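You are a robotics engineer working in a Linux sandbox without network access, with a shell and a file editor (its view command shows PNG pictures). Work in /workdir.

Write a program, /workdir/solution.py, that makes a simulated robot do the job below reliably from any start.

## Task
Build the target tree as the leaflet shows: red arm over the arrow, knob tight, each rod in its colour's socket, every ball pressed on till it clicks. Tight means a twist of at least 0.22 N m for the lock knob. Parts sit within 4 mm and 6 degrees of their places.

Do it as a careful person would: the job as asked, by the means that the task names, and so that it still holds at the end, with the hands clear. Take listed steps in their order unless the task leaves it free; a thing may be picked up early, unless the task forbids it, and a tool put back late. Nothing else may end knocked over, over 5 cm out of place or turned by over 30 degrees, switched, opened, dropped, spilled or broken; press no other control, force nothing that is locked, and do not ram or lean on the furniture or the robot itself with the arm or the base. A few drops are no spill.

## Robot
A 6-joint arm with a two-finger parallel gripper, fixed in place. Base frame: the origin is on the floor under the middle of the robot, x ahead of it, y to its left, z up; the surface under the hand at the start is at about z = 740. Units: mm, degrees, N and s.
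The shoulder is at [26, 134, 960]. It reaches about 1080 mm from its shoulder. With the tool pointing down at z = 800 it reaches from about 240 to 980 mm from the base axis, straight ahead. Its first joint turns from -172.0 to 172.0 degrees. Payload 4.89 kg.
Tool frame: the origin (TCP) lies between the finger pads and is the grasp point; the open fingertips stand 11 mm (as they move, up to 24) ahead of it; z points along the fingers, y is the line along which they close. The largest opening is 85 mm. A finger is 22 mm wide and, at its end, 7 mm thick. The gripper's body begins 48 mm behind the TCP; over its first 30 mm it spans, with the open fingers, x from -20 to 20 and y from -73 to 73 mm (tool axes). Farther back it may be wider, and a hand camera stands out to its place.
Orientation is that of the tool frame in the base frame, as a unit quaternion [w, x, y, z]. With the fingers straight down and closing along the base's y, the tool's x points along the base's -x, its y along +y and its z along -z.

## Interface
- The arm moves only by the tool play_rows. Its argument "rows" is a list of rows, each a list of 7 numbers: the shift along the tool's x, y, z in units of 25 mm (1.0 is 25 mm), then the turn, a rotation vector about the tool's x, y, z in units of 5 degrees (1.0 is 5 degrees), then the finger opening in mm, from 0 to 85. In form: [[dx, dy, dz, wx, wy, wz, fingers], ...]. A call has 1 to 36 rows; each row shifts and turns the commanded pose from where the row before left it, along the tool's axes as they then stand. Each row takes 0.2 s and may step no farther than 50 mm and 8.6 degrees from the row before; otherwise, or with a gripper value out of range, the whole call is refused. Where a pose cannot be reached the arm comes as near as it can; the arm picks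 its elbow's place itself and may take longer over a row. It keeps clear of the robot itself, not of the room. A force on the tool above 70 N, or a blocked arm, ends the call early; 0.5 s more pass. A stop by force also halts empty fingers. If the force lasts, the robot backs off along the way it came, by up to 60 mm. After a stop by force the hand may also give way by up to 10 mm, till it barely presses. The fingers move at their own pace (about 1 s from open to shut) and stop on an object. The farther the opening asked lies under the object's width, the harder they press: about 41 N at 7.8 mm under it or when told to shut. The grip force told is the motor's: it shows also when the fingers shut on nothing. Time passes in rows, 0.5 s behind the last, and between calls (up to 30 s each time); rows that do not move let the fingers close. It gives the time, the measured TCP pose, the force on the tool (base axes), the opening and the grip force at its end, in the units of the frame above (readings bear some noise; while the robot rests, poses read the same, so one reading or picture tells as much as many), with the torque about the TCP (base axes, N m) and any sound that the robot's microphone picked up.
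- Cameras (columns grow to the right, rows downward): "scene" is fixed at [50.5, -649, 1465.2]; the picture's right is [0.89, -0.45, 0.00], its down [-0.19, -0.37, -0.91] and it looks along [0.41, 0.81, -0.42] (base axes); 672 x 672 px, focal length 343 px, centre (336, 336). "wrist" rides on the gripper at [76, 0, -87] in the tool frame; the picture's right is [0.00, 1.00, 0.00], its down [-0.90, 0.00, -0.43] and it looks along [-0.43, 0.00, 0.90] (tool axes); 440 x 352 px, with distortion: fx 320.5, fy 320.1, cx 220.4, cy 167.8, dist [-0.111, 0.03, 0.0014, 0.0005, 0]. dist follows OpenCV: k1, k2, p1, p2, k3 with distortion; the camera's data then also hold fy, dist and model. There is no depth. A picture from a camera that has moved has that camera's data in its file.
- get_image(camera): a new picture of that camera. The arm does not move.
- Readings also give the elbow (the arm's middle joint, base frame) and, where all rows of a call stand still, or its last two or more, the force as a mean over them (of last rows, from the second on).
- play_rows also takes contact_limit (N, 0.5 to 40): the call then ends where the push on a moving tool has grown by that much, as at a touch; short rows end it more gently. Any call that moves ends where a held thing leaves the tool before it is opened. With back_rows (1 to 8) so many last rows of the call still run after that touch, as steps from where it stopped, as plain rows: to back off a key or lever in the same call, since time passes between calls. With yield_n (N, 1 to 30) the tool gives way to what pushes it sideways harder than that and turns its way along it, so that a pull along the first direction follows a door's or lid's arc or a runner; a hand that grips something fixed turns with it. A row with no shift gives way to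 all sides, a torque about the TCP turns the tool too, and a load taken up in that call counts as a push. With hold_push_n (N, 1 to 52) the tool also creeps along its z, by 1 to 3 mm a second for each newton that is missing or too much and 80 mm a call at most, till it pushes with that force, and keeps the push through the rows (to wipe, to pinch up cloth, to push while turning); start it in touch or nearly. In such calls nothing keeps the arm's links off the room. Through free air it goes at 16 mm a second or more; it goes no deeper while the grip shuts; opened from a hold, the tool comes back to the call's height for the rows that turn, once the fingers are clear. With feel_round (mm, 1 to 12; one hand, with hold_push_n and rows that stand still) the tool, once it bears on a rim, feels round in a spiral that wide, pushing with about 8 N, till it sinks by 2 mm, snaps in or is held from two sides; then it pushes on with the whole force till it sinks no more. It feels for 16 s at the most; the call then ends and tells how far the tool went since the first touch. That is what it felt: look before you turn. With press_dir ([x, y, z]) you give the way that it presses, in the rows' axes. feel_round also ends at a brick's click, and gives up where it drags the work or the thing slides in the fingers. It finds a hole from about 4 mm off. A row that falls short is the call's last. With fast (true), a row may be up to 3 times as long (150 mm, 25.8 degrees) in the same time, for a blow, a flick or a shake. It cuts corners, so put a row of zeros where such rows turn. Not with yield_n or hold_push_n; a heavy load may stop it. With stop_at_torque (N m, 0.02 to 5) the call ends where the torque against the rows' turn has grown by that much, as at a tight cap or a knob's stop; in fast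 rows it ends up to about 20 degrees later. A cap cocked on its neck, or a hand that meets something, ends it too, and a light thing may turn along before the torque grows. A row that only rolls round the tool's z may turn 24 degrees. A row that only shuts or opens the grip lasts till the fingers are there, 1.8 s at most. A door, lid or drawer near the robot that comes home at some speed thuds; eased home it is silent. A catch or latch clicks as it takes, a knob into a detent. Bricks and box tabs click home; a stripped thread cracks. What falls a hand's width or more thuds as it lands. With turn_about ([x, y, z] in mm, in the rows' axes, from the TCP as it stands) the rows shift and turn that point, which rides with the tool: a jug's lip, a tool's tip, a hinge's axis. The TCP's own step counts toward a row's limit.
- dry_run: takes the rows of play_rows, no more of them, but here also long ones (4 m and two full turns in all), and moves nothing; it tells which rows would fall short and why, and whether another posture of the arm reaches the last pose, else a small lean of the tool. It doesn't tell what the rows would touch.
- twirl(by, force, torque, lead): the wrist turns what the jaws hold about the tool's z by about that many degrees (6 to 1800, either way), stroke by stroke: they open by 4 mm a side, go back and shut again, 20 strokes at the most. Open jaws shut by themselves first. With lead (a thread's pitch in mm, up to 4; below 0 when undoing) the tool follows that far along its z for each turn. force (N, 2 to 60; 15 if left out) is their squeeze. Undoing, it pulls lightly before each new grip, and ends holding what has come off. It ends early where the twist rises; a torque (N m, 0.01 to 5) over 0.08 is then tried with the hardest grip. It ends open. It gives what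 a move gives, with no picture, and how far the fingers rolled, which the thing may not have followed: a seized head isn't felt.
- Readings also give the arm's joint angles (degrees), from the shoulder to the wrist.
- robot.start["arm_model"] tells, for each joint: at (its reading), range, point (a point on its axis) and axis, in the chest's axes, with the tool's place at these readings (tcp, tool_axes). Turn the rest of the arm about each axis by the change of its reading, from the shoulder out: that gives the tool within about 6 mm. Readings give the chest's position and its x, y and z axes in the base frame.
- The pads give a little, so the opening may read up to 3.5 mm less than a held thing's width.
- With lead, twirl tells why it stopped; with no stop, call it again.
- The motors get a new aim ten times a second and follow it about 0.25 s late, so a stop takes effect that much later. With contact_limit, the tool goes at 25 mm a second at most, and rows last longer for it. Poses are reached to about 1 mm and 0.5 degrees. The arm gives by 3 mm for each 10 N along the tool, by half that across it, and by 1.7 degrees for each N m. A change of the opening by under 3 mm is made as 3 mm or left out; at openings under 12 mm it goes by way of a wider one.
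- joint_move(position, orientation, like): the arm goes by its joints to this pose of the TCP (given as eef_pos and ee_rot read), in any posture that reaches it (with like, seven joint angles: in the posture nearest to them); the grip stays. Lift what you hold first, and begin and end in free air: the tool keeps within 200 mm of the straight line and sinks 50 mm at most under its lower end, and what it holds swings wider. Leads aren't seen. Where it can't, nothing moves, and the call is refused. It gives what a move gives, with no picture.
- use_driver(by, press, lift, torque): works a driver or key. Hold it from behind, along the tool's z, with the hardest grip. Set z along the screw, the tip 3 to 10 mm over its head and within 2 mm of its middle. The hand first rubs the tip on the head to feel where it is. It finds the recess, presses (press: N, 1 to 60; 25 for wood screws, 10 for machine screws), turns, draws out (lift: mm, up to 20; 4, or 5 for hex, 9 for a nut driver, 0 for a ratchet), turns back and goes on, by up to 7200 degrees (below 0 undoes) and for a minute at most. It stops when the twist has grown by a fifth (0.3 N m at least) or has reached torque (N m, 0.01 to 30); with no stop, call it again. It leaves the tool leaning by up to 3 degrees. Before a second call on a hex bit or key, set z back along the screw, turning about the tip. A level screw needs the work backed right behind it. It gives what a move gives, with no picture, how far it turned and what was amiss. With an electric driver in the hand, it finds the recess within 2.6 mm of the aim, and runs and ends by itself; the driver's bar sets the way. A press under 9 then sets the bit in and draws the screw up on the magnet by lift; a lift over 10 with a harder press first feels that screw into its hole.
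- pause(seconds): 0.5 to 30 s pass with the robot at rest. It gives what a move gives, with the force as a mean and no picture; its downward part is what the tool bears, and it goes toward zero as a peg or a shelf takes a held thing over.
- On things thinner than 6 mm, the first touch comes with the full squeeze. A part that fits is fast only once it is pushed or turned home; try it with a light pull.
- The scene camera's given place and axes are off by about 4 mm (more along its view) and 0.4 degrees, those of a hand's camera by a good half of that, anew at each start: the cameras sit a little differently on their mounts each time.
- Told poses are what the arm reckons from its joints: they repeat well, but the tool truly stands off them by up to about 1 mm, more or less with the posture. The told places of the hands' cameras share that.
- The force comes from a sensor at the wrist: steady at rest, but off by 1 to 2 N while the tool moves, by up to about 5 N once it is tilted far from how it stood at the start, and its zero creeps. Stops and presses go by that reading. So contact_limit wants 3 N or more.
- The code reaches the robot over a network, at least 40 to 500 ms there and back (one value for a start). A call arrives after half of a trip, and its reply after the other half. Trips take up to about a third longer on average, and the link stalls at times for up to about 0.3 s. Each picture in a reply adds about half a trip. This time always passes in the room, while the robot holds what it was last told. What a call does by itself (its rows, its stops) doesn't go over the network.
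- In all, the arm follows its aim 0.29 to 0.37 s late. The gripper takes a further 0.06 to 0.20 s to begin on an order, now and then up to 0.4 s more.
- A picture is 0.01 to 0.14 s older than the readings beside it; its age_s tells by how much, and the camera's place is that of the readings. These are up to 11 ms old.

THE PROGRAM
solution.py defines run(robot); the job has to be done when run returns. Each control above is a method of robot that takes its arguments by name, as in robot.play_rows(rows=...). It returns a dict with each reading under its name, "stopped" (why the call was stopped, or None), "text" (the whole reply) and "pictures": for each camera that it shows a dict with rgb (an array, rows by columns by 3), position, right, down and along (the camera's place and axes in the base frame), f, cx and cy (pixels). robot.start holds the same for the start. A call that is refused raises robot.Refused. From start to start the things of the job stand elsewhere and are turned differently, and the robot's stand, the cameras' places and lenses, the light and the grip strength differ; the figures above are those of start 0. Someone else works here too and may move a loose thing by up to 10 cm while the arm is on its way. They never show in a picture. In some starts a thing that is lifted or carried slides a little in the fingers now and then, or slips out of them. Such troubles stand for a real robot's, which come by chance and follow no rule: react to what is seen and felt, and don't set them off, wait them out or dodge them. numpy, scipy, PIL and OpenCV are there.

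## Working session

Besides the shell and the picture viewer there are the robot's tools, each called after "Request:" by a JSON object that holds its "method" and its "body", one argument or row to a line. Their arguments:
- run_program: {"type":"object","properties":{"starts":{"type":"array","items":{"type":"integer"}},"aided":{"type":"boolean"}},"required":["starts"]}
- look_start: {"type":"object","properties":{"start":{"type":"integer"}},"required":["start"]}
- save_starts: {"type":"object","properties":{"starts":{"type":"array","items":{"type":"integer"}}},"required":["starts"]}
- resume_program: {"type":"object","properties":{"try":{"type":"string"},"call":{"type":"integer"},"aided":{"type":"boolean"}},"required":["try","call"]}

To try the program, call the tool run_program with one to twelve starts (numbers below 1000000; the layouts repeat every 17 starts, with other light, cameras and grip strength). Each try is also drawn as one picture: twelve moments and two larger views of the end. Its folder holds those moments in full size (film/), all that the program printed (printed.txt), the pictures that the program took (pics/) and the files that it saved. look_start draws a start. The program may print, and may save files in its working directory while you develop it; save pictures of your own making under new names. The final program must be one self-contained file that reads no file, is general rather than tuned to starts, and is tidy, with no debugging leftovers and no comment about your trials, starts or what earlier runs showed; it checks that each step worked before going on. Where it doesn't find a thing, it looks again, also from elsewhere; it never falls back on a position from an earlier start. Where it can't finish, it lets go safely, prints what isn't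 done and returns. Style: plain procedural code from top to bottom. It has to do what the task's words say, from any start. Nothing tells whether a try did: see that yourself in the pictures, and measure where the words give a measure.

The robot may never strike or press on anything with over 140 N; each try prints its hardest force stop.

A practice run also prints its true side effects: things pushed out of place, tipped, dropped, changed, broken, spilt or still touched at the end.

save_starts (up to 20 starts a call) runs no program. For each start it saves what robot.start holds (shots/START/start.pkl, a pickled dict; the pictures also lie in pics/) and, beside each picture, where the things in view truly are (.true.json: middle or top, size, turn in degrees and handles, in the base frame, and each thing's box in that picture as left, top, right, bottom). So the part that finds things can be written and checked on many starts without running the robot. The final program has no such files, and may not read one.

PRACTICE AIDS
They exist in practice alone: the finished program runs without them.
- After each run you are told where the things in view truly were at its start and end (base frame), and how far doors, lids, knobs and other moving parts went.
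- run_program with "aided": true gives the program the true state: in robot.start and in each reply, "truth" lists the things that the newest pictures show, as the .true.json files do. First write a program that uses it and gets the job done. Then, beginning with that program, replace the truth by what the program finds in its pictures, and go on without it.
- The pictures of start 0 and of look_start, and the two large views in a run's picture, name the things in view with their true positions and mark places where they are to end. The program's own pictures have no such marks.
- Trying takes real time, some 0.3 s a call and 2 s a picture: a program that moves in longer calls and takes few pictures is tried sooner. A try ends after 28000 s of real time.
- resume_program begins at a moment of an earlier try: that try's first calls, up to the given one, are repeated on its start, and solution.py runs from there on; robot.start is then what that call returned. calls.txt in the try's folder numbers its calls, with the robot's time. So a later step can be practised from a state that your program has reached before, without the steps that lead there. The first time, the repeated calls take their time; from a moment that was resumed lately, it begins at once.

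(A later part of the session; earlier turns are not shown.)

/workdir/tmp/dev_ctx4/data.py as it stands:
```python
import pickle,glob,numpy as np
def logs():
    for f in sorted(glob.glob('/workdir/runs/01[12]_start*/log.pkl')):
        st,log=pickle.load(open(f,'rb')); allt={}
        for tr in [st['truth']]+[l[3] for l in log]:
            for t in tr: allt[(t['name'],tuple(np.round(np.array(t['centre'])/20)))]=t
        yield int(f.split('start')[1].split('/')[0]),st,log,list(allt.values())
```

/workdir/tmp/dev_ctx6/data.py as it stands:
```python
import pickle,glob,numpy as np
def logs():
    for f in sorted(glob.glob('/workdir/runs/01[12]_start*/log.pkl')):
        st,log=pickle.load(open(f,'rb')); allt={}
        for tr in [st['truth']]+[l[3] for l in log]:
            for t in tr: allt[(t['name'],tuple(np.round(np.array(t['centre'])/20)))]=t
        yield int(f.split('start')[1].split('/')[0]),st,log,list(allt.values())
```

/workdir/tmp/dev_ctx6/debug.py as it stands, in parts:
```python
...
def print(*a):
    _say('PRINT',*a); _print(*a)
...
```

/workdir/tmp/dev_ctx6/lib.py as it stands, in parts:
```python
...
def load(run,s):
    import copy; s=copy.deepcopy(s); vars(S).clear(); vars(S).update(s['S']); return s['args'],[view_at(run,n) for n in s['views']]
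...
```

```bash
cd /workdir && sed -n 330,640p dev/p4_job.py
```

```text
def height_over(part, seat):
    return (inverse(place_of(seat)) @ part.pose)[2, 3]


def engaged(part, seat):
    """Whether the part has got past the rim of its seat."""
    off = step_between(place_of(seat), part.pose)
    return length(off[:2]) < 6 and off[2] < seat.depth - {"knob": 1.5, "ball": 3.5}.get(part.kind, 6)


def line_up(part, seat):
    """Brings the held part just over a seat, measuring both in the same pictures; gives its pose when seated."""
    costs = seat_costs(part, seat, inverse(part.in_hand))
    spin = np.eye(4) if seat is S.hub.seat else SPINS[costs.argmin()]
    if costs.min() == np.inf:
        raise Trouble(f"there is no room to set the {part.name} down as it is held")

    def hover(gap):
        return place_of(seat) @ spin @ shift(0, 0, seat.depth + gap) @ inverse(part.in_hand)

    travel(hover(35))
    for count in range(5):
        view = look()
        follow_held(view)
        follow_carrier(seat, view)
        off = step_between(hover(6) @ part.in_hand, part.pose)
        if count and length(off[:2]) < 0.8 and length(off[3:5]) < 1.5:
            break
        if not straight(hover(6), contact_limit=8):
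            draw_back(place_of(seat), 20)
            raise Trouble(f"the {part.name} touched something on its way to its seat")
    return place_of(seat) @ spin


def lower(part, seat):
    """Lowers the part along the seat's axis till it touches."""
    straight(shift(*-(height_over(part, seat) + 6) * place_of(seat)[:3, 2]) @ S.tool, stride=2, contact_limit=4)


def draw_back(place, distance):
    straight(shift(*distance * place[:3, 2]) @ S.tool, stride=10)


def engage(part, seat):
    """Sets the held part on its post or stud, or into its hole."""
    for attempt in range(3):
        seated = line_up(part, seat)
        straight(seated @ shift(0, 0, -4) @ inverse(part.in_hand), stride=2, contact_limit=4)
        if not engaged(part, seat):
            press(-seated[:3, 2], 6, 6)
        if not engaged(part, seat) and attempt:
            press(-seated[:3, 2], 8, 4, feel_round=3)
        if engaged(part, seat):
            return
        draw_back(seated, 15)
    raise Trouble(f"the {part.name} did not find its seat")


def wiggle(seat):
    """Circles and turns the held part a little while pressing it lightly onto its seat."""
    place = place_of(seat)
    poses = [place @ twist((1.3 * np.sin(a / 4) * np.cos(a), 1.3 * np.sin(a / 4) * np.sin(a), 0, 0, 0, 2 * np.sin(a / 2)))
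             @ inverse(place) @ S.tool for a in np.linspace(0, 4 * np.pi, 21)]
    play([step_between(a, b) for a, b in zip(poses, poses[1:])], hold_push_n=5,
         press_dir=(-place[:3, 2] @ S.tool[:3, :3]).tolist())


def push_home(part, seat):
    """Pushes a hub or a rod down as far as it goes, gently; tells if that is home."""
    for _ in range(5):
        if height_over(part, seat) > 2:
            lower(part, seat)
        before = height_over(part, seat)
        press(-place_of(seat)[:3, 2], 8, 6)
        height = height_over(part, seat)
        if height < 2 or before - 1 < height < 6:
            return True
        if before - 1 < height:
            wiggle(seat)
    return False


def square_up(hub):
    """Turns the seated hub to the middle of the play that its key has, right over the arrow."""
    follow_held(look())
    off = step_between(place_of(hub.seat), hub.pose)[5]
    if abs(off) > 1:
        straight(hub.pose @ turn(0, 0, -off) @ inverse(hub.in_hand), stop_at_torque=0.3)


def click_home(ball):
    """Presses a ball harder and harder till it clicks; tells if it did."""
    for force in (12, 18, 26, 34):
        if not ball.clicked:
            press(-place_of(ball.seat)[:3, 2], force, 8)
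    return ball.clicked


def release(part, away):
    """Takes the push off and opens the fingers."""
    press(-away, 1.5, 6)
    S.held = None
    set_fingers(max(part.widths[-1], S.reading["opening"]) + 10)


def clear_spot(part):
    """A spot with much room round it, close to the part, in easy reach and far from the tree and the table's edge."""
    x, y = S.table_size / 2 - 90
    grid = np.array(list(product(np.arange(-x, x, 25), np.arange(-y, y, 25), [0])))
    points = apply(S.table, grid)
    room = np.minimum(distances(points + 30 * UP, solids_but(part), S.boxes[1:]), 110)
    costs = (length(points - part.pose[:3, 3]) / 6 - room + 1e3 * (room < 20)
             + np.maximum(300 - length(points - S.foot.pose[:3, 3]), 0) / 2
             + np.maximum(abs(length((points - S.shoulder)[:, :2]) - 560) - 110, 0) / 1.5
             + np.maximum(abs(grid[:, :2]) - S.table_size / 2 + 220, 0).sum(1) / 4)
    return shift(*points[costs.argmin()])


def free_hole(part):
    """For a rod, a seat in the holder."""
    if part.kind != "rod" or S.holder.pose is None:
        return None
    holes = np.array([(x, 0, part.stands_at) for x in HOLES])
    room = distances(apply(S.holder.pose, holes) + 30 * UP, solids_but(part), [])
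    return new_seat(S.holder, shift(*holes[room.argmax()]), PIN_LENGTH)


def over_clear_spot(part):
    """The tool's pose that sets the held part on a clear spot of the table: a rod flat, others as upright as may be."""
    spot, slant = clear_spot(part), 90 * (part.kind == "rod")
    pitches = [turn(180, 0, 0) @ turn(0, angle, 0) for angle in range(-80, 81, 5)]
    for tool in sorted(pitches, key=lambda tool: abs(angle_between((tool @ part.in_hand)[:3, 2], UP) - slant)):
        solids = placed(part.model, tool @ part.in_hand)
        lows = solids[:, 2] - solids[:, 7] * abs(solids[:, 5]) - solids[:, 6] * np.sqrt(abs(1 - solids[:, 5] ** 2))
        tools = spot @ SPINS @ inverse(shift(*solids[:, :2].mean(0), lows.min() - 1)) @ tool
        costs = hold_costs(tools, spot, part.widths[-1] + 10, solids_but(part))
        if costs.min() < np.inf:
            break
    toward_robot = -(tools @ part.in_hand)[:, :3, 2] @ outward(spot[:3, 3])      # its top, for the next grasp
    return tools[(costs - 10 * toward_robot).argmin()]


def put_down(part):
    """Stands a held rod in the holder, if it can go there. Else it sets the held part on the table."""
    hole = free_hole(part)
    if hole and seat_costs(part, hole, inverse(part.in_hand)).min() < np.inf:
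        engage(part, hole)
        push_home(part, hole)
    else:
        travel(shift(0, 0, 25) @ over_clear_spot(part))
        straight(shift(0, 0, -40) @ S.tool, stride=3, contact_limit=4)
    release(part, UP)
    S.spilt = True
    draw_back(np.eye(4), 60)


# ---------------------------------------------------------------- mounting

def tighten(knob):
    """Turns the knob onto its thread while pushing lightly, then twirls it tight."""
    room, down = min(160 - posture(S.tool[None]).roll[0], 280), -knob.in_hand[:3, 2]
    play([np.r_[0, 0, 0, 8 * down]] * int(room / 8), hold_push_n=6, press_dir=down.tolist(),
         turn_about=knob.in_hand[:3, 3].tolist(), stop_at_torque=KNOB_TORQUE)
    height = TABLE_HEIGHT + POST_TOP - 4 + knob.grips[0] + fingertip(knob.widths[0]) - knob.bite
    release(knob, UP)
    straight(pose_at(np.r_[S.foot.pose[:2, 3], height][None], -UP[None], posture(S.tool[None]).roll)[0])
    for _ in range(4):
        reply = note(S.robot.twirl(by=1440, force=15, lead=1.25, torque=KNOB_TORQUE))
        if reply["stopped"]:
            break
    S.opening = reply["opening"]
    if "twist" not in (reply["stopped"] or ""):
        knob.pose, S.spilt = None, True
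        raise Trouble("the knob did not get tight")


def in_place(part, view):
    """Whether a picture shows a mounted part on its seat. If so, it is placed by that picture."""
    known = part.pose
    spread = {"hub": (0.3, 0.3, 0.3, 0, 0, 3), "rod": (0, 0, 1, 0.5, 0.5, 0)}.get(part.kind, (0.3, 0.3, 1, 0, 0, 0))
    share = fit([part], [view], known @ shift(0, 0, 10), spread)[0]
    off = step_between(place_of(part.seat), part.pose)
    if shows(part, view, share) and length(off[:3]) < 3 and (part is not S.hub or abs(off[5]) < 5):
        part.pose = part.pose @ shift(0, 0, -off[2])
        return True
    part.pose = known
    return False


def inspect(parts):
    """Looks at the tree from several sides till each of these parts has been seen in its place."""
    for height in (130, 190):
        for view in look_round(S.foot.pose[:3, 3] + 100 * UP, height):
            follow_carrier(S.hub.seat, view)
            parts = [part for part in parts if not in_place(part, view)]
        if not parts:
            return
    for part in parts:
        part.built, part.pose, S.spilt = False, None, True
    raise Trouble("not seen on the tree: " + ", ".join(part.name for part in parts))


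def mount(part):
    seat = part.seat
    if not engaged(part, seat):
        engage(part, seat)
    if part.kind == "knob":
        tighten(part)
    else:
        if not (click_home(part) if part.kind == "ball" else push_home(part, seat)):
            draw_back(place_of(seat), seat.depth + 15)
            raise Trouble(f"the {part.name} did not go home")
        if part is S.hub:
            square_up(part)
        release(part, place_of(seat)[:3, 2])
    part.pose, part.built = place_of(seat), True
    draw_back(part.pose, 60)
    if part.kind == "rod":      # its weight leans it outward in its socket
        part.pose = part.pose @ shift(0, 0, 10) @ turn(0, 1, 0) @ shift(0, 0, -10)
    view = look()
    follow_carrier(seat, view)
    if not in_place(part, view):
        inspect([part])


# ---------------------------------------------------------------- the job

def begin(robot):
    vars(S).clear()
    S.robot, S.held, S.opening, S.gain, S.hand_eye = robot, None, 85.0, None, np.eye(4)
    S.calibrated = S.spilt = False
    S.shoulder = np.add(robot.start["chest position"], robot.start["arm_model"]["point"][0])
    note(robot.start)
    new_parts()
    find_table(robot.start["pictures"]["scene"])
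    S.boxes = room_boxes()
    straight(shift(0, 0, max(TABLE_HEIGHT + SURVEY_HEIGHT - S.tool[2, 3], 0)) @ S.tool, stride=40)


def succeeds(step, *arguments):
    """Does a step. If it fails, says why and lifts the hand off whatever it is at."""
    try:
        step(*arguments)
        return True
    except (Trouble, S.robot.Refused) as trouble:
        print(trouble)
    try:
        straight(shift(0, 0, 40) @ S.tool, stride=8, contact_limit=15)
    except (Trouble, S.robot.Refused) as trouble:
        print(trouble)
    return False


def advance(failures):
    """Does the next step of the leaflet, or the last look. After a failure, it first looks where things are now."""
    due = [part for part in S.parts if not part.built]
    if not due:
        if failures:
            find_tree(survey(failures))
        inspect(S.parts[1:])
        S.done = True
        return
    part, rods = S.held or due[0], [part for part in due if part.kind == "rod"]
    if part.kind == "rod" and not S.held:       # they may go on in any order, so a troublesome one can wait
        part = rods[failures // 2 % len(rods)]
    if S.held and failures % 2:
        find_tree(look_round(S.foot.pose[:3, 3], 260) if failures < 3 else survey(failures))
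        if not S.hub.built:
            measure_foot(failures)
    else:
        if S.held:
            put_down(part)
        if failures or part.pose is None:
            locate(part, failures)
        take(part)
    mount(part)


def run(robot):
    begin(robot)
    S.done, failures, most = False, 0, len(tree())
    while not S.done and failures < ATTEMPTS:
        succeeds(advance, failures)
        failures = 0 if len(tree()) > most else failures + 1
        most = max(most, len(tree()))
    for _ in range(2):
        if S.held and not succeeds(put_down, S.held):
            S.holder.pose = None
    succeeds(straight, shift(0, 0, 60) @ S.tool)
    if not S.done:
        print("Not done:", ", ".join(part.name for part in S.parts if not part.built) or "the last look at the tree")
```

```bash
cd /workdir && cat dev/build.sh dev/lib.py dev/x_mast.py && ls runs | tr '\n' ' ' && ls shots | tr '\n' ' '
```

```text
#!/bin/bash
cd /workdir
cat dev/p[0-9]_*.py > tmp/clean.py
if [ "$1" = final ]; then cp tmp/clean.py solution.py; else cat tmp/clean.py dev/debug.py dev/snap.py $1 > solution.py; fi
python3 -m py_compile solution.py && rm -rf __pycache__ && wc -l solution.py
import sys,pickle,glob,json,time,numpy as np
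sys.path.insert(0,'/workdir/dev')
from PIL import Image
np.set_printoptions(suppress=True,linewidth=200,precision=2)
for f in sorted(glob.glob('/workdir/dev/p[0-9]_*.py')): exec(compile(open(f).read(),f,'exec'))
from data import logs
PAL=np.array([[255,0,0],[0,0,255],[255,255,0],[0,200,0],[255,128,0],[0,110,110],[200,200,200],[0,0,0]],np.uint8)
def tool_of(r):
    w,x,y,z=r['ee_rot']; T=np.eye(4); T[:3,:3]=Rotation.from_quat([x,y,z,w]).as_matrix(); T[:3,3]=r['eef_pos']; return T
def show(v): return np.clip(v.rgb*140,0,255).astype(np.uint8)
def grid(ims,cols,out='/workdir/tmp/m.png'):
    ims=list(ims)
    while len(ims)%cols: ims.append(np.zeros_like(ims[0]))
    Image.fromarray(np.vstack([np.hstack(ims[i:i+cols]) for i in range(0,len(ims),cols)])).save(out)
def loadpic(f):
    c=json.load(open(f.replace('.png','.json'))); c['rgb']=np.array(Image.open(f).convert('RGB')); return c
def mk(name,model,pose): return SimpleNamespace(name=name,model=model,pose=pose)
def truth_parts(tr):
    P=[];B=[box(shift(500,300,720),(4000,4000,40))]
    for t in tr:
        n=t['name']; x,y,z=t['centre']; z0=t['foot_top_z'][0]; a=t['yaw']-90
        if 'foot' in n: P.append(mk('foot',foot_model(),shift(x,y,z0)@turn(0,0,a)))
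        elif 'hub' in n: P.append(mk('hub',hub_model(),shift(x,y,z0)@turn(0,0,a)@shift(-4.6,0,0)))
        elif 'knob' in n: P.append(mk('knob',knob_model(),shift(x,y,z0)))
        elif 'target rod' in n: P.append(mk(n.split()[0]+' rod',rod_model(COLOUR_NAMES.index(n.split()[0])),shift(x,y,z0)))
        elif 'large' in n: P.append(mk('large ball',ball_model(17,7.5),shift(x,y,z0)))
        elif 'target ball' in n: P.append(mk('ball',ball_model(12.5,6.5),shift(x,y,z0)))
        elif 'holder' in n: B.append(box(shift(x,y,z)@turn(0,0,t['yaw']),t['size']))
    return P,B
def overlay(v,parts,sc=3,size=None,reach=2):
    others=solids_of([p for p in S.parts if p.pose is not None and all(p is not q for q in parts)])
    e=match_edges(v,solids_of(parts),others,reach)
    im=cv2.resize(show(v),None,fx=sc,fy=sc,interpolation=cv2.INTER_CUBIC)
    c=np.array([220,176.])
    if e:
        uv=project(v,e.points); c=(uv.min(0)+uv.max(0))/2
        for (u,w),o,m in zip((uv+0.5)*sc-0.5,e.offset,e.merit):
            cv2.circle(im,(int(round(u)),int(round(w))),1,(255,255,255) if m>0.1 and abs(o)<0.8 else (255,0,255),-1)
    if size: im=cv2.getRectSubPix(im,(size,size),tuple(map(float,c*sc)))
    return im
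_logs={}
def runlog(run):
    if run not in _logs: _logs.clear(); _logs[run]=pickle.load(open(run+'/log.pkl','rb'))[1]
    return _logs[run]
def states(run):
    import os
    if not os.path.exists(run+'/states.pkl'): os.system(f'OMP_NUM_THREADS=1 python3 /workdir/dev/replay.py {run} >/dev/null')
    return pickle.load(open(run+'/states.pkl','rb'))
def view_at(run,n):
    log=runlog(run); p=dict(log[n-1][2]['pictures']['wrist']); p['rgb']=cv2.imdecode(p['rgb'],1)
    r=[l[2] for l in log[:n] if l[0]!='get_image'][-1]; v=make_view(p,tool_of(r),r['opening']); v.truth=log[n-1][2].get('truth'); v.n=n; return v
def restore(run,s):
    new_parts(); S.boxes,S.hand_eye,S.gain,S.tool,S.table,S.table_size,S.width=s['boxes'],s['he'],s['gain'],s['tool'],s['table'],s['size'],s['width']; S.shoulder=np.array([60,0,960.])
    for p,q,b in zip(S.parts,s['poses'],s['built']): p.pose,p.built=q,b
    S.held=S.parts[s['held'][0]] if s['held'] else None
    return view_at(run,s['n']),[S.parts[i] for i in s['parts']]
def label(im,t): cv2.putText(im,t,(3,14),0,0.45,(255,255,0)); return im
def snaps(run,name): return [s for s in pickle.load(open(run+'/snap.pkl','rb')) if s['name']==name]
def load(run,s):
    import copy; s=copy.deepcopy(s); vars(S).clear(); vars(S).update(s['S']); return s['args'],[view_at(run,n) for n in s['views']]
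def true_of(part,truth):
    key={'foot':'tree foot','hub':'hub','lock knob':'knob','large ball':'large'}.get(part.name) or ('target ball' if 'ball' in part.name else part.name.replace(' ',' target '))
    return [t for t in truth if key in t['name'] and (key!='target ball' or 'large' not in t['name'])]

import re
def run(robot):
    begin(robot); out=[]; first=True
    for z in (1080,1200):
      out=[]
      for az in range(-45,106,15):
        d=turn(0,0,az)[:3,0]; a0=heading(S.tool[:3,3]-S.shoulder)
        P=[S.shoulder*(1,1,0)+620*turn(0,0,a)[:3,0]+z*UP for a in np.linspace(a0,az,6)]+[S.shoulder*(1,1,0)+r*d+z*UP for r in np.arange(520,220,-10)]
        P=np.array(P); T=pose_at(P,np.tile(-UP,(len(P),1)),np.zeros(len(P))); TT=[S.tool,*T]
        rows=[[*map(float,step_between(a,b)/(25,25,25,5,5,5)),85.0] for a,b in zip(TT,TT[1:])]
        try: r=robot.dry_run(rows=rows)
        except robot.Refused as e: out.append('R'); continue
        if first and 'body' in r['text']: _print({k:v for k,v in r.items() if k!='text'},r['text'][:260]); first=False
        m=re.search(r'rows? (\d+)',r['text'])
        if m:
            j=posture(T).joints[int(m.group(1))-1]; e=j[4]-j[5]; w=j[1]-j[0]; s=j[5]-S.shoulder
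            out.append('%.0f:%.0f'%(heading(s)-90,np.degrees(np.arcsin(np.cross(s,UP)@e/138/425))))
        else: out.append('-')
      _print(z,' '.join(out))
002_start4 003_start4 004_start4 005_start4 006_start4 007_start4 008_start4 009_start4 010_start4 011_start17 011_start18 011_start19 012_start20 012_start21 012_start22 012_start23 012_start24 012_start25 012_start26 012_start28 012_start29 012_start31 012_start32 012_start33 013_start17 014_start18 014_start19 014_start20 014_start21 015_start19 015_start20 015_start21 015_start22 015_start23 015_start24 016_start25 016_start26 016_start27 016_start28 016_start29 016_start30 017_start34 017_start35 017_start36 017_start37 017_start38 017_start39 017_start40 017_start41 018_start42 018_start43 018_start44 018_start45 018_start46 018_start47 018_start48 018_start49 018_start50 019_start51 019_start52 019_start53 019_start54 019_start55 019_start56 019_start57 019_start58 019_start59 019_start60 019_start61 019_start62 020_start63 020_start64 020_start65 020_start66 020_start67 020_start68 020_start69 020_start70 020_start71 020_start72 021_start65 022_start73 022_start74 022_start75 022_start76 022_start77 022_start78 022_start79 022_start80 022_start81 022_start82 023_start56 023_start73 023_start75 023_start80 0 1 10 11 12 13 14 15 16 2 3 4 5 6 7 8 9 
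```

```bash
cd /workdir && cat runs/023_start*/printed.txt | head -150; cat dev/debug.py dev/snap.py
```

```text
{'stopped': None, 'would fall short': "row 22, 23, 24, 25, 26, 27, 28, 29, 30, 31, 32, 33, 34, 35, 36 (row 22: the arm would meet the robot's body; short by 6.0 mm and 0.0 degrees; another posture of the arm reaches the last pose)", 'truth': [{'name': 'target tree foot', 'centre': [505.0, 329.0, 784.0], 'size': [120.0, 120.0, 87.0], 'yaw': -114.0, 'tilt': 0, 'foot_top_z': [740.0, 827.0]}, {'name': 'five-arm hub', 'centre': [326.0, 465.0, 757.0], 'size': [108.0, 104.0, 33.0], 'yaw': 141.0, 'tilt': 0, 'foot_top_z': [740.0, 773.0]}, {'name': 'red target rod', 'centre': [745.0, 218.0, 778.0], 'size': [14.0, 14.0, 68.0], 'yaw': -47.0, 'tilt': 0, 'foot_top_z': [744.0, 812.0]}, {'name': 'blue target rod', 'centre': [837.0, 119.0, 800.0], 'size': [14.0, 14.0, 113.0], 'yaw': -47.0, 'tilt': 0, 'foot_top_z': [744.0, 857.0]}, {'name': 'yellow target rod', 'centre': [714.0, 251.0, 785.0], 'size': [14.0, 14.0, 83.0], 'yaw': -47.0, 'tilt': 0, 'foot_top_z': [744.0, 827.0]}, {'name': 'green target rod', 'centre': [776.0, 185.0, 808.0], 'size': [14.0, 14.0, 128.0], 'yaw': -47.0, 'tilt': 0, 'foot_top_z': [744.0, 872.0]}, {'name': 'orange target rod', 'centre': [807.0, 152.0, 793.0], 'size': [14.0, 14.0, 98.0], 'yaw': -47.0, 'tilt': 0, 'foot_top_z': [744.0, 842.0]}, {'name': 'lock knob', 'centre': [360.0, 305.0, 764.0], 'size': [28.0, 28.0, 48.0], 'yaw': -147.0, 'tilt': 0, 'foot_top_z': [740.0, 788.0]}, {'name': 'target ball', 'centre': [474.0, 187.0, 756.0], 'size': [25.0, 25.0, 32.0], 'yaw': -14.0, 'tilt': 0, 'foot_top_z': [740.0, 772.0]}, {'name': 'target ball', 'centre': [567.0, 63.0, 756.0], 'size': [25.0, 25.0, 32.0], 'yaw': 168.0, 'tilt': 0, 'foot_top_z': [740.0, 772.0]},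 {'name': 'target ball', 'centre': [734.0, 14.0, 756.0], 'size': [25.0, 25.0, 32.0], 'yaw': -63.0, 'tilt': 0, 'foot_top_z': [740.0, 772.0]}, {'name': 'target ball', 'centre': [603.0, 427.0, 756.0], 'size': [25.0, 25.0, 32.0], 'yaw': -132.0, 'tilt': 0, 'foot_top_z': [740.0, 772.0]}, {'name': 'target ball', 'centre': [563.0, 198.0, 756.0], 'size': [25.0, 25.0, 32.0], 'yaw': -67.0, 'tilt': 0, 'foot_top_z': [740.0, 772.0]}, {'name': 'large target ball', 'centre': [637.0, 290.0, 761.0], 'size': [34.0, 34.0, 41.0], 'yaw': -97.0, 'tilt': 0, 'foot_top_z': [740.0, 781.0]}, {'name': 'ball holder', 'centre': [658.0, 120.0, 745.0], 'size': [160.0, 110.0, 10.0], 'yaw': -45.0, 'tilt': 0, 'foot_top_z': [740.0, 750.0]}, {'name': 'rod holder', 'centre': [776.0, 185.0, 752.0], 'size': [230.0, 60.0, 24.0], 'yaw': -47.0, 'tilt': 0, 'foot_top_z': [740.0, 764.0]}], 'pictures': {}} would fall short: row 22, 23, 24, 25, 26, 27, 28, 29, 30, 31, 32, 33, 34, 35, 36 (row 22: the arm would meet the robot's body; short by 6.0 mm and 0.0 degrees; another posture of the arm reaches the last pose)
1080 - - - - - - - 39:-20 55:-17 69:-18 86:-12
1200 - - - - - - - 38:-20 54:-18 69:-18 86:-12
{'stopped': None, 'would fall short': "row 22, 23, 24, 25, 26, 27, 28, 29, 30, 31, 32, 33, 34, 35, 36 (row 22: the arm would meet the robot's body; short by 6.0 mm and 0.0 degrees; another posture of the arm reaches the last pose)", 'truth': [{'name': 'target tree foot', 'centre': [505.0, 329.0, 784.0], 'size': [120.0, 120.0, 87.0], 'yaw': -114.0, 'tilt': 0, 'foot_top_z': [740.0, 827.0]}, {'name': 'five-arm hub', 'centre': [326.0, 465.0, 757.0], 'size': [108.0, 104.0, 33.0], 'yaw': 141.0, 'tilt': 0, 'foot_top_z': [740.0, 773.0]}, {'name': 'blue target rod', 'centre': [837.0, 119.0, 800.0], 'size': [14.0, 14.0, 113.0],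 'yaw': -47.0, 'tilt': 0, 'foot_top_z': [744.0, 857.0]}, {'name': 'green target rod', 'centre': [776.0, 185.0, 808.0], 'size': [14.0, 14.0, 128.0], 'yaw': -47.0, 'tilt': 0, 'foot_top_z': [744.0, 872.0]}, {'name': 'orange target rod', 'centre': [807.0, 152.0, 793.0], 'size': [14.0, 14.0, 98.0], 'yaw': -47.0, 'tilt': 0, 'foot_top_z': [744.0, 842.0]}, {'name': 'lock knob', 'centre': [360.0, 305.0, 764.0], 'size': [28.0, 28.0, 48.0], 'yaw': -147.0, 'tilt': 0, 'foot_top_z': [740.0, 788.0]}, {'name': 'target ball', 'centre': [474.0, 187.0, 756.0], 'size': [25.0, 25.0, 32.0], 'yaw': -14.0, 'tilt': 0, 'foot_top_z': [740.0, 772.0]}, {'name': 'target ball', 'centre': [567.0, 63.0, 756.0], 'size': [25.0, 25.0, 32.0], 'yaw': 168.0, 'tilt': 0, 'foot_top_z': [740.0, 772.0]}, {'name': 'target ball', 'centre': [734.0, 14.0, 756.0], 'size': [25.0, 25.0, 32.0], 'yaw': -63.0, 'tilt': 0, 'foot_top_z': [740.0, 772.0]}, {'name': 'target ball', 'centre': [563.0, 198.0, 756.0], 'size': [25.0, 25.0, 32.0], 'yaw': -67.0, 'tilt': 0, 'foot_top_z': [740.0, 772.0]}, {'name': 'large target ball', 'centre': [637.0, 290.0, 761.0], 'size': [34.0, 34.0, 41.0], 'yaw': -97.0, 'tilt': 0, 'foot_top_z': [740.0, 781.0]}, {'name': 'ball holder', 'centre': [658.0, 120.0, 745.0], 'size': [160.0, 110.0, 10.0], 'yaw': -45.0, 'tilt': 0, 'foot_top_z': [740.0, 750.0]}], 'pictures': {}} would fall short: row 22, 23, 24, 25, 26, 27, 28, 29, 30, 31, 32, 33, 34, 35, 36 (row 22: the arm would meet the robot's body; short by 6.0 mm and 0.0 degrees; another posture of the arm reaches the last pose)
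1080 - - - - - - - 39:-20 55:-17 69:-18 86:-12
1200 - - - - - - - 38:-20 54:-18 69:-18 86:-12
{'stopped': None, 'would fall short': "row 22, 23, 24, 25, 26, 27, 28, 29, 30, 31, 32, 33, 34, 35, 36 (row 22: the arm would meet the robot's body; short by 5.0 mm and 0.0 degrees; another posture of the arm reaches the last pose)", 'truth': [{'name': 'target tree foot', 'centre': [625.0, 486.0, 784.0], 'size': [120.0, 120.0, 87.0], 'yaw': -145.0, 'tilt': 0, 'foot_top_z': [740.0, 827.0]}, {'name': 'five-arm hub', 'centre': [346.0, 502.0, 757.0], 'size': [108.0, 104.0, 33.0], 'yaw': 66.0, 'tilt': 0, 'foot_top_z': [740.0, 773.0]}, {'name': 'blue target rod', 'centre': [908.0, 204.0, 800.0], 'size': [14.0, 14.0, 113.0], 'yaw': -48.0, 'tilt': 0, 'foot_top_z': [744.0, 857.0]}, {'name': 'yellow target rod', 'centre': [787.0, 337.0, 785.0], 'size': [14.0, 14.0, 83.0], 'yaw': -48.0, 'tilt': 0, 'foot_top_z': [744.0, 827.0]}, {'name': 'green target rod', 'centre': [847.0, 270.0, 808.0], 'size': [14.0, 14.0, 128.0], 'yaw': -48.0, 'tilt': 0, 'foot_top_z': [744.0, 872.0]}, {'name': 'orange target rod', 'centre': [877.0, 237.0, 793.0], 'size': [14.0, 14.0, 98.0], 'yaw': -48.0, 'tilt': 0, 'foot_top_z': [744.0, 842.0]}, {'name': 'lock knob', 'centre': [541.0, 559.0, 764.0], 'size': [28.0, 28.0, 48.0], 'yaw': -29.0, 'tilt': 0, 'foot_top_z': [740.0, 788.0]}, {'name': 'target ball', 'centre': [625.0, 170.0, 756.0], 'size': [25.0, 25.0, 32.0], 'yaw': 88.0, 'tilt': 0, 'foot_top_z': [740.0, 772.0]}, {'name': 'large target ball', 'centre': [694.0, 318.0, 761.0], 'size': [34.0, 34.0, 41.0], 'yaw': -61.0, 'tilt': 0, 'foot_top_z': [740.0, 781.0]}, {'name': 'ball holder', 'centre': [693.0, 226.0, 745.0], 'size': [160.0, 110.0, 10.0], 'yaw': -45.0, 'tilt': 0, 'foot_top_z': [740.0, 750.0]}], 'pictures': {}}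 would fall short: row 22, 23, 24, 25, 26, 27, 28, 29, 30, 31, 32, 33, 34, 35, 36 (row 22: the arm would meet the robot's body; short by 5.0 mm and 0.0 degrees; another posture of the arm reaches the last pose)
1080 - - - - - - - 39:-20 55:-17 69:-18 86:-12
1200 - - - - - - - 38:-20 54:-18 69:-18 86:-12
{'stopped': None, 'would fall short': "row 22, 23, 24, 25, 26, 27, 28, 29, 30, 31, 32, 33, 34, 35, 36 (row 22: the arm would meet the robot's body; short by 6.0 mm and 0.0 degrees; another posture of the arm reaches the last pose)", 'truth': [{'name': 'target tree foot', 'centre': [615.0, 466.0, 784.0], 'size': [120.0, 120.0, 87.0], 'yaw': 62.0, 'tilt': 0, 'foot_top_z': [740.0, 827.0]}, {'name': 'five-arm hub', 'centre': [456.0, 380.0, 757.0], 'size': [108.0, 104.0, 33.0], 'yaw': -89.0, 'tilt': 0, 'foot_top_z': [740.0, 773.0]}, {'name': 'red target rod', 'centre': [774.0, 329.0, 778.0], 'size': [14.0, 14.0, 68.0], 'yaw': -45.0, 'tilt': 0, 'foot_top_z': [744.0, 812.0]}, {'name': 'blue target rod', 'centre': [870.0, 234.0, 800.0], 'size': [14.0, 14.0, 113.0], 'yaw': -45.0, 'tilt': 0, 'foot_top_z': [744.0, 857.0]}, {'name': 'yellow target rod', 'centre': [742.0, 361.0, 785.0], 'size': [14.0, 14.0, 83.0], 'yaw': -45.0, 'tilt': 0, 'foot_top_z': [744.0, 827.0]}, {'name': 'green target rod', 'centre': [806.0, 297.0, 808.0], 'size': [14.0, 14.0, 128.0], 'yaw': -45.0, 'tilt': 0, 'foot_top_z': [744.0, 872.0]}, {'name': 'orange target rod', 'centre': [838.0, 265.0, 793.0], 'size': [14.0, 14.0, 98.0], 'yaw': -45.0, 'tilt': 0, 'foot_top_z': [744.0, 842.0]}, {'name': 'lock knob', 'centre': [514.0, 275.0, 764.0], 'size': [28.0, 28.0, 48.0], 'yaw': -32.0, 'tilt': 0, 'foot_top_z': [740.0, 788.0]}, {'name': 'target ball', 'centre': [787.0, 89.0, 756.0], 'size': [25.0, 25.0, 32.0], 'yaw': -107.0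, 'tilt': 0, 'foot_top_z': [740.0, 772.0]}, {'name': 'target ball', 'centre': [766.0, 253.0, 756.0], 'size': [25.0, 25.0, 32.0], 'yaw': -142.0, 'tilt': 0, 'foot_top_z': [740.0, 772.0]}, {'name': 'target ball', 'centre': [812.0, 178.0, 756.0], 'size': [25.0, 25.0, 32.0], 'yaw': -90.0, 'tilt': 0, 'foot_top_z': [740.0, 772.0]}, {'name': 'target ball', 'centre': [683.0, 112.0, 756.0], 'size': [25.0, 25.0, 32.0], 'yaw': -127.0, 'tilt': 0, 'foot_top_z': [740.0, 772.0]}, {'name': 'target ball', 'centre': [578.0, 215.0, 756.0], 'size': [25.0, 25.0, 32.0], 'yaw': -175.0, 'tilt': 0, 'foot_top_z': [740.0, 772.0]}, {'name': 'large target ball', 'centre': [949.0, 251.0, 761.0], 'size': [34.0, 34.0, 41.0], 'yaw': 12.0, 'tilt': 0, 'foot_top_z': [740.0, 781.0]}], 'pictures': {}} would fall short: row 22, 23, 24, 25, 26, 27, 28, 29, 30, 31, 32, 33, 34, 35, 36 (row 22: the arm would meet the robot's body; short by 6.0 mm and 0.0 degrees; another posture of the arm reaches the last pose)
1080 - - - - - - - 39:-20 55:-17 69:-18 86:-12
1200 - - - - - - - 38:-20 54:-18 69:-18 86:-12


# ======== development wrapper
import pickle as _pickle, sys as _sys, time as _time, traceback as _tb
np.set_printoptions(suppress=True, linewidth=200, precision=1)
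_LOG=[]; _D=SimpleNamespace(truth=None,n=0,out=[],hook=None)
def _say(*a):
    _D.out.append(' '.join(map(str,a)))
_print=print
def print(*a):
    _say('PRINT',*a); _print(*a)
class _Robot:
    def __init__(s,r): s.r=r; s.start=r.start; s.Refused=r.Refused
    def __getattr__(s,name):
        def f(**k):
            r=getattr(s.r,name)(**k); _D.n+=1
            _LOG.append((name,k,r))
            if name=='get_image': _D.truth=r.get('truth')
            else:
                keys=('clock','eef_pos','ee_rot','ft_force','wrist_torque','opening','grip_force','joint angles','elbow','joints allow','chest')
                ex=' | '.join(l for l in r['text'].split('\n') if not l.startswith(keys)).replace('the force on the tool changed by as much as was asked; the commanded pose now lies on the row\'s line, as far along as the tool got','CONTACT')
                h=''
                if S.held and S.held.seat.carrier.pose is not None:
                    t=shift(*r['eef_pos']); t[:3,:3]=Rotation.from_quat(np.roll(r['ee_rot'],-1)).as_matrix(); h=(inverse(place_of(S.held.seat))@t@S.held.in_hand)[:3,3]
                    h='seat%s'%h if length(h)<80 else ''
                _say('  #%d'%_D.n,_sys._getframe(2).f_code.co_name,len(k.get('rows',[])),{a:b for a,b in k.items() if a not in('rows','press_dir','turn_about')} or '','t',r['clock'],r['eef_pos'],'F',r['ft_force'],'o',r['opening'],h,ex[:260])
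            return r
        return f
def _true(part):
    if not _D.truth or part.pose is None or part.name in('tree','rod holder'): return ''
    key={'foot':'tree foot','hub':'hub','lock knob':'knob','large ball':'large'}.get(part.name) or ('target ball' if 'ball' in part.name else part.name.replace(' ',' target '))
    L={'foot':87,'hub':33,'lock knob':48,'large ball':41}.get(part.name) or (32 if 'ball' in part.name else ROD_LENGTHS[COLOUR_NAMES.index(part.name.split()[0])])
    c=apply(part.pose,np.array([[4.2*(part.name=='hub'),0,L/2]]))[0]
    ts=[t for t in _D.truth if key in t['name']]
    if not ts: return ''
    t=min(ts,key=lambda t:length(c-t['centre']))
    s='err%s tilt %.1f/%s'%(c-t['centre'],np.degrees(np.arccos(np.clip(part.pose[2,2],-1,1))),t['tilt'])
    if part.name in('foot','hub'): s+=' yaw %.1f'%((heading(part.pose[:3,0])-t['yaw']+270)%360-180)
    return s
_fit=fit
def fit(parts,views,frame,*a,**k):
    p0=parts[0].pose; r=_fit(parts,views,frame,*a,**k); who=_sys._getframe(1).f_code.co_name
    if who not in('candidates','find_part','find_fallen') and not (who=='follow_held' and len(a)>1):
        d=step_between(frame,parts[0].pose@inverse(p0)@frame); p=parts[-1] if len(parts)==1 else parts[1]
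        _say('    fit #%d'%_D.n,who,p.name,'%.2f/%d'%r,d,_true(p))
        if _D.hook: _D.hook(who,parts,views[-1])
    return r
def _wrap(name,after=None):
    f=globals()[name]
    def g(*a,**k):
        t=_time.time(); _say(name.upper(),getattr(a[0],'name','') if a else '')
        r=f(*a,**k)
        if after: _say('   ',name,'%.1fs'%(_time.time()-t),after(r,*a))
        return r
    globals()[name]=g
_wrap('find_all',lambda r,*a:[(p.name[-9:],None if p.pose is None else p.pose[:3,3].round().tolist(),*(() if p.pose is None or p.pose[2,2]>0.8 else ('lying',))) for p in S.parts]+[len(S.boxes)])
_wrap('calibrate',lambda r,*a:step_between(np.eye(4),S.hand_eye).round(2).tolist())
_wrap('plan_grasp',lambda g,p,s:g and ('lean %.0f h%.0f bite %.0f o%.0f'%(np.degrees(np.arctan2(inverse(g.hold)[0,2],-g.hold[2,2])),g.height,fingertip(p.widths[-1])-g.pinch[2],g.opening),'roll %.0f tilt %.0f'%(posture((p.pose@g.hold)[None]).roll[0],np.degrees(np.arccos(np.clip(-(p.pose@g.hold)[2,2],-1,1)))),'seat' if s is p.seat else 'rest' if s else 'move'))
_wrap('find_fallen',lambda r,p,v,spot:('%.2f'%r,spot,_true(p)))
_wrap('sightings',lambda r,*a:np.round(r[:5]).tolist())
for _n in ('pick','mount','survey','put_down','wiggle','inspect'): _wrap(_n)
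_fh=follow_held
def follow_held(view):
    p=S.held; g=p.as_gripped; _fh(view)
    if p.as_gripped is not g:
        pads=shift(*S.pinch); d=step_between(pads,p.as_gripped@inverse(g)@pads); _say('    SLID',d,_true(p)); _print('[slid]',p.name,d)
_run=run
def run(robot):
    t=_time.time()
    try: _run(_Robot(robot))
    except Exception: _say(_tb.format_exc()); _print(_tb.format_exc()[-500:])
    _print('built',sum(p.built for p in S.parts)-1,'of 13; sim %.0f s, real %.0f s, calls %d'%(S.reading['clock'],_time.time()-t,_D.n))
    _pickle.dump(_SNAP,open('snap.pkl','wb'))
    open('debug.txt','w').write('\n'.join(_D.out))
    for name,k,r in _LOG:
        for p in r.get('pictures',{}).values(): p['rgb']=cv2.imencode('.png',p['rgb'])[1]
    _pickle.dump((robot.start,_LOG),open('log.pkl','wb'))


# ======== snapshots of the state for offline tests
import copy as _copy
_SNAP=[]
_look=look
def look():
    v=_look(); v.n=_D.n; return v
def _snap(name):
    f=globals()[name]
    def g(*a):
        vs=next((x for x in a if isinstance(x,list) and x and hasattr(x[0],'rgb')),[])
        st={k:v for k,v in vars(S).items() if k not in('robot','reading')}; st['reading']={'opening':S.reading['opening']}
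        _SNAP.append(dict(name=name,n=_D.n,views=[v.n for v in vs],**_copy.deepcopy(dict(S=st,args=[None if x is vs else x for x in a]))))
        return f(*a)
    globals()[name]=g
for _n in ('find_fallen','find_all','plan_grasp','find_way'): _snap(_n)
```

```bash
cd /workdir && cat > tmp/lean.py <<'EOF'
exec(open('dev/lib.py').read())
import re
rows=[]
for run in sorted(glob.glob('runs/019_*')+glob.glob('runs/020_*')+glob.glob('runs/022_*')):
    start,log=pickle.load(open(run+'/log.pkl','rb'))
    J=np.array([r['joint angles'] for n,k,r in log if 'joint angles' in r])
    i=np.argsort(J[:,1])[:1]
    m=J[:,0]>30
    j=J[m][J[m][:,1].argmin()] if m.any() else None
    body=sum("robot's body" in r['text'] or 'robot itself' in r['text'] for n,k,r in log if 'text' in r)
    print(run[5:],start['eef_pos'],start['joint angles'][:2],'minJ2',J[i[0]][:2],'J1>30:',j[:2],'J1 range',J[:,0].min(),J[:,0].max(),body)
EOF
OMP_NUM_THREADS=1 python3 tmp/lean.py
```

```text
019_start51 [404.9, 378.4, 1053.3] [32.5, 1.7] minJ2 [32.5  1. ] J1>30: [32.5  1. ] J1 range -9.2 67.2 0
019_start52 [560.4, 14.7, 1068.1] [-13.8, -0.3] minJ2 [-13.8  -0.6] J1>30: [39.6  9.5] J1 range -13.8 68.6 0
019_start53 [545.4, -52.4, 1033.0] [-22.1, -0.9] minJ2 [  4.6 -18.6] J1>30: [31.6 -7.4] J1 range -22.1 56.8 0
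019_start54 [528.5, 191.7, 1076.2] [6.9, 0.3] minJ2 [38.2 -0.8] J1>30: [38.2 -0.8] J1 range -11.2 63.5 0
019_start55 [353.7, 269.7, 1075.5] [23.0, -15.4] minJ2 [ 23.  -15.5] J1>30: [37.8 -8.6] J1 range -16.5 69.6 0
019_start56 [569.2, 74.6, 1029.1] [-6.8, 2.9] minJ2 [  1.3 -18.7] J1>30: [ 32.4 -15.3] J1 range -20.9 71.6 0
019_start57 [545.1, 130.5, 1111.5] [-0.4, -0.9] minJ2 [40.2 -1.5] J1>30: [40.2 -1.5] J1 range -11.3 71.1 0
019_start58 [557.9, -57.0, 1070.1] [-22.0, -0.3] minJ2 [-22.1  -0.6] J1>30: [32.5  2.4] J1 range -22.1 61.7 0
019_start59 [148.3, 520.7, 1086.1] [65.7, 3.1] minJ2 [47.   2.3] J1>30: [47.   2.3] J1 range -8.3 75.8 0
019_start60 [346.3, 535.7, 1017.9] [49.1, 15.9] minJ2 [34.5 -3.4] J1>30: [34.5 -3.4] J1 range -14.4 68.1 0
019_start61 [552.4, 94.4, 1025.9] [-4.7, 1.2] minJ2 [-9.1 -8.5] J1>30: [32.3  2.3] J1 range -12.3 63.4 0
019_start62 [258.4, 387.3, 1044.2] [45.0, -9.1] minJ2 [ 45.  -10.1] J1>30: [ 45.  -10.1] J1 range -11.5 55.1 0
020_start63 [409.7, 208.0, 1014.1] [11.5, -12.1] minJ2 [ 11.5 -14.3] J1>30: [37.7  2. ] J1 range -15.9 67.2 0
020_start64 [561.1, 2.2, 1056.3] [-15.2, 0.0] minJ2 [-15.3  -0.6] J1>30: [36.3  2.6] J1 range -15.3 67.7 0
020_start65 [398.4, 234.9, 1017.1] [15.8, -11.5] minJ2 [ 15.8 -13.5] J1>30: [30.5  8.5] J1 range -12.4 60.9 0
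020_start66 [256.5, 387.8, 1052.5] [45.2, -9.4] minJ2 [ 45.2 -10.1] J1>30: [ 45.2 -10.1] J1 range -13.1 68.3 0
020_start67 [518.9, -52.8, 996.0] [-23.5, -2.9] minJ2 [40.7 -8. ] J1>30: [40.7 -8. ] J1 range -23.5 73.4 0
020_start68 [441.1, 41.5, 986.3] [-14.3, -14.4] minJ2 [-14.2 -18. ] J1>30: [38.2  9. ] J1 range -14.2 69.3 0
020_start69 [223.2, 434.5, 999.3] [52.6, -2.7] minJ2 [52.7 -5.8] J1>30: [52.7 -5.8] J1 range -6.6 69.1 0
020_start70 [315.1, 451.8, 1007.9] [45.5, 4.4] minJ2 [ 33.6 -14.3] J1>30: [ 33.6 -14.3] J1 range -20.4 73.0 0
020_start71 [310.5, 412.7, 1000.4] [42.6, -0.2] minJ2 [42.6 -3.2] J1>30: [42.6 -3.2] J1 range -11.5 72.0 0
020_start72 [556.8, 64.7, 986.5] [-8.1, 3.2] minJ2 [16.8 -6.8] J1>30: [35.9 -4.4] J1 range -15.1 60.2 0
022_start73 [621.0, -136.1, 1076.5] [-27.1, 10.0] minJ2 [ 35.2 -21.4] J1>30: [ 35.2 -21.4] J1 range -27.1 35.2 13
022_start74 [264.2, 403.4, 1093.8] [46.0, -7.8] minJ2 [46.  -7.8] J1>30: [46.  -7.8] J1 range -12.2 71.2 0
022_start75 [628.9, -64.5, 1009.3] [-20.0, 11.5] minJ2 [23.8 -2.8] J1>30: [41.6 -1.2] J1 range -20.0 72.6 0
022_start76 [592.5, 66.4, 1009.7] [-7.3, 6.7] minJ2 [-7.3  4.3] J1>30: [46.2  5.2] J1 range -7.6 83.1 0
022_start77 [528.2, 84.1, 1072.7] [-6.2, -4.0] minJ2 [-6.2 -4.2] J1>30: [35.4  1.5] J1 range -13.5 67.3 0
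022_start78 [560.2, -7.2, 1029.0] [-16.3, 0.9] minJ2 [-7.7 -1.5] J1>30: [35.2  2.3] J1 range -16.3 66.3 0
022_start79 [629.4, -75.9, 1063.8] [-21.1, 10.0] minJ2 [36.  2.] J1>30: [36.  2.] J1 range -21.0 67.0 0
022_start80 [552.1, -95.5, 1079.4] [-26.5, -0.5] minJ2 [40.2 -2.2] J1>30: [40.2 -2.2] J1 range -26.5 72.4 0
022_start81 [556.9, 66.3, 992.4] [-8.0, 2.9] minJ2 [34.9 -6.5] J1>30: [34.9 -6.5] J1 range -12.6 64.5 0
022_start82 [536.3, 162.0, 1065.5] [3.2, 0.1] minJ2 [ 3.2 -0.3] J1>30: [31.2  8.7] J1 range -11.2 60.6 0
```

```bash
cd /workdir && head -30 runs/022_start73/debug.txt | cut -c1-330; cat tmp/dbg.py; cat dev/ed.py
```

```text
  #1 straight 1  t 1.0 [621.1, -136.2, 1080.1] F [0.2, -0.3, -0.3] o 85.2  
SURVEY 
  #2 travel 23  t 4.8 [257.0, 303.4, 1079.8] F [0.0, -0.4, -0.1] o 85.2  out of reach, approached as far as the arm can: row 15 (row 15: the arm would meet the robot's body; short by 25.0 mm and 3.0 degrees)
PRINT the arm did not get where it should
  #3 straight 6 {'contact_limit': 15} t 5.7 [257.1, 303.4, 1079.9] F [-0.1, -0.7, 0.0] o 85.2  out of reach, approached as far as the arm can: row 1 (row 1: the arm would meet the robot's body; short by 7.0 mm and 0.0 degrees)
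SURVEY 
  #4 travel 9  t 6.7 [257.1, 303.4, 1079.9] F [-0.1, -0.6, -0.1] o 85.2  out of reach, approached as far as the arm can: row 1 (row 1: the arm would meet the robot's body; short by 39.0 mm and 8.0 degrees)
PRINT the arm did not get where it should
  #5 straight 5 {'contact_limit': 15} t 7.7 [257.1, 303.4, 1079.9] F [-0.2, -0.5, 0.0] o 85.2  out of reach, approached as far as the arm can: row 1 (row 1: the arm would meet the robot's body; short by 8.0 mm and 0.0 degrees)
SURVEY 
  #6 travel 10  t 8.7 [257.1, 303.4, 1079.9] F [-0.1, -0.6, -0.1] o 85.2  out of reach, approached as far as the arm can: row 1 (row 1: the arm would meet the robot's body; short by 36.0 mm and 1.0 degrees)
PRINT the arm did not get where it should
  #7 straight 5 {'contact_limit': 15} t 9.7 [257.1, 303.4, 1079.9] F [-0.2, -0.6, -0.1] o 85.2  out of reach, approached as far as the arm can: row 1 (row 1: the arm would meet the robot's body; short by 8.0 mm and 0.0 degrees)
SURVEY 
  #8 travel 9  t 10.7 [257.1, 303.4, 1079.9] F [0.1, -0.6, 0.0] o 85.2  out of reach, approached as far as the arm can: row 1 (row 1: the arm would meet the robot's body; short by 38.0 mm and 4.0 degrees)
PRINT the arm did not get where it should
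  #9 straight 5 {'contact_limit': 15} t 11.6 [257.1, 303.4, 1079.9] F [0.1, -0.5, -0.1] o 85.2  out of reach, approached as far as the arm can: row 1 (row 1: the arm would meet the robot's body; short by 8.0 mm and 0.0 degrees)
SURVEY 
  #10 travel 9  t 12.6 [257.1, 303.4, 1079.9] F [0.0, -0.7, 0.0] o 85.2  out of reach, approached as far as the arm can: row 1 (row 1: the arm would meet the robot's body; short by 39.0 mm and 8.0 degrees)
PRINT the arm did not get where it should
  #11 straight 5 {'contact_limit': 15} t 13.6 [257.1, 303.4, 1079.9] F [-0.1, -0.6, 0.0] o 85.2  out of reach, approached as far as the arm can: row 1 (row 1: the arm would meet the robot's body; short by 8.0 mm and 0.0 degrees)
SURVEY 
  #12 travel 10  t 14.6 [257.1, 303.4, 1079.9] F [0.0, -0.7, -0.1] o 85.2  out of reach, approached as far as the arm can: row 1 (row 1: the arm would meet the robot's body; short by 36.0 mm and 1.0 degrees)
PRINT the arm did not get where it should
  #13 straight 5 {'contact_limit': 15} t 15.5 [257.1, 303.4, 1079.9] F [0.0, -0.6, -0.1] o 85.2  out of reach, approached as far as the arm can: row 1 (row 1: the arm would meet the robot's body; short by 8.0 mm and 0.0 degrees)
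  #14 straight 3  t 16.4 [257.1, 303.4, 1079.9] F [0.0, -0.7, -0.2] o 85.2  out of reach, approached as far as the arm can: row 1 (row 1: the arm would meet the robot's body; short by 20.0 mm and 0.0 degrees)
PRINT Not done: hub, lock knob, large ball, green rod, blue rod, orange rod, yellow rod, red rod, ball for the red rod, ball for the yellow rod, ball for the orange rod, ball for the blue rod, ball for the green rod
src=open('/workdir/dev/t_plan.py').read()
pre,post=src.split("for s,st,log,tr in logs():")
exec(pre)
_fw=find_way
def find_way(goal):
    t=time.time()
    try:
        r=_fw(goal)
        if time.time()-t>4: print('   slow',time.time()-t,len(r))
        return r
    except Trouble as e:
        sp=hand_spheres(S.reading["opening"] if S.held else S.opening)
        if S.held: sp=np.vstack([sp,filling(placed(S.held.model,S.held.in_hand))])
        P=np.array([S.tool,goal]); a=posture(P)
        print('  ',e,'held',S.held and S.held.name,'ends',clearance(P,sp,solids_but(S.held)),'roll',a.roll,'stretch',a.stretch,'z',P[:,:3,2].round(2).tolist(),'pos',P[:,:3,3].round().tolist(),'%.0fs'%(time.time()-t))
        raise
exec("for s,st,log,tr in logs():"+post)
def sub(f,a,b):
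    s=open(f).read(); assert s.count(a)==1,(f,a,s.count(a)); open(f,'w').write(s.replace(a,b))
def between(f,a,b,new):
    s=open(f).read(); i=s.index(a); j=s.index(b,i); open(f,'w').write(s[:i]+new+s[j:])
m,v,mo,j=('dev/p1_model.py','dev/p2_vision.py','dev/p3_motion.py','dev/p4_job.py')
```

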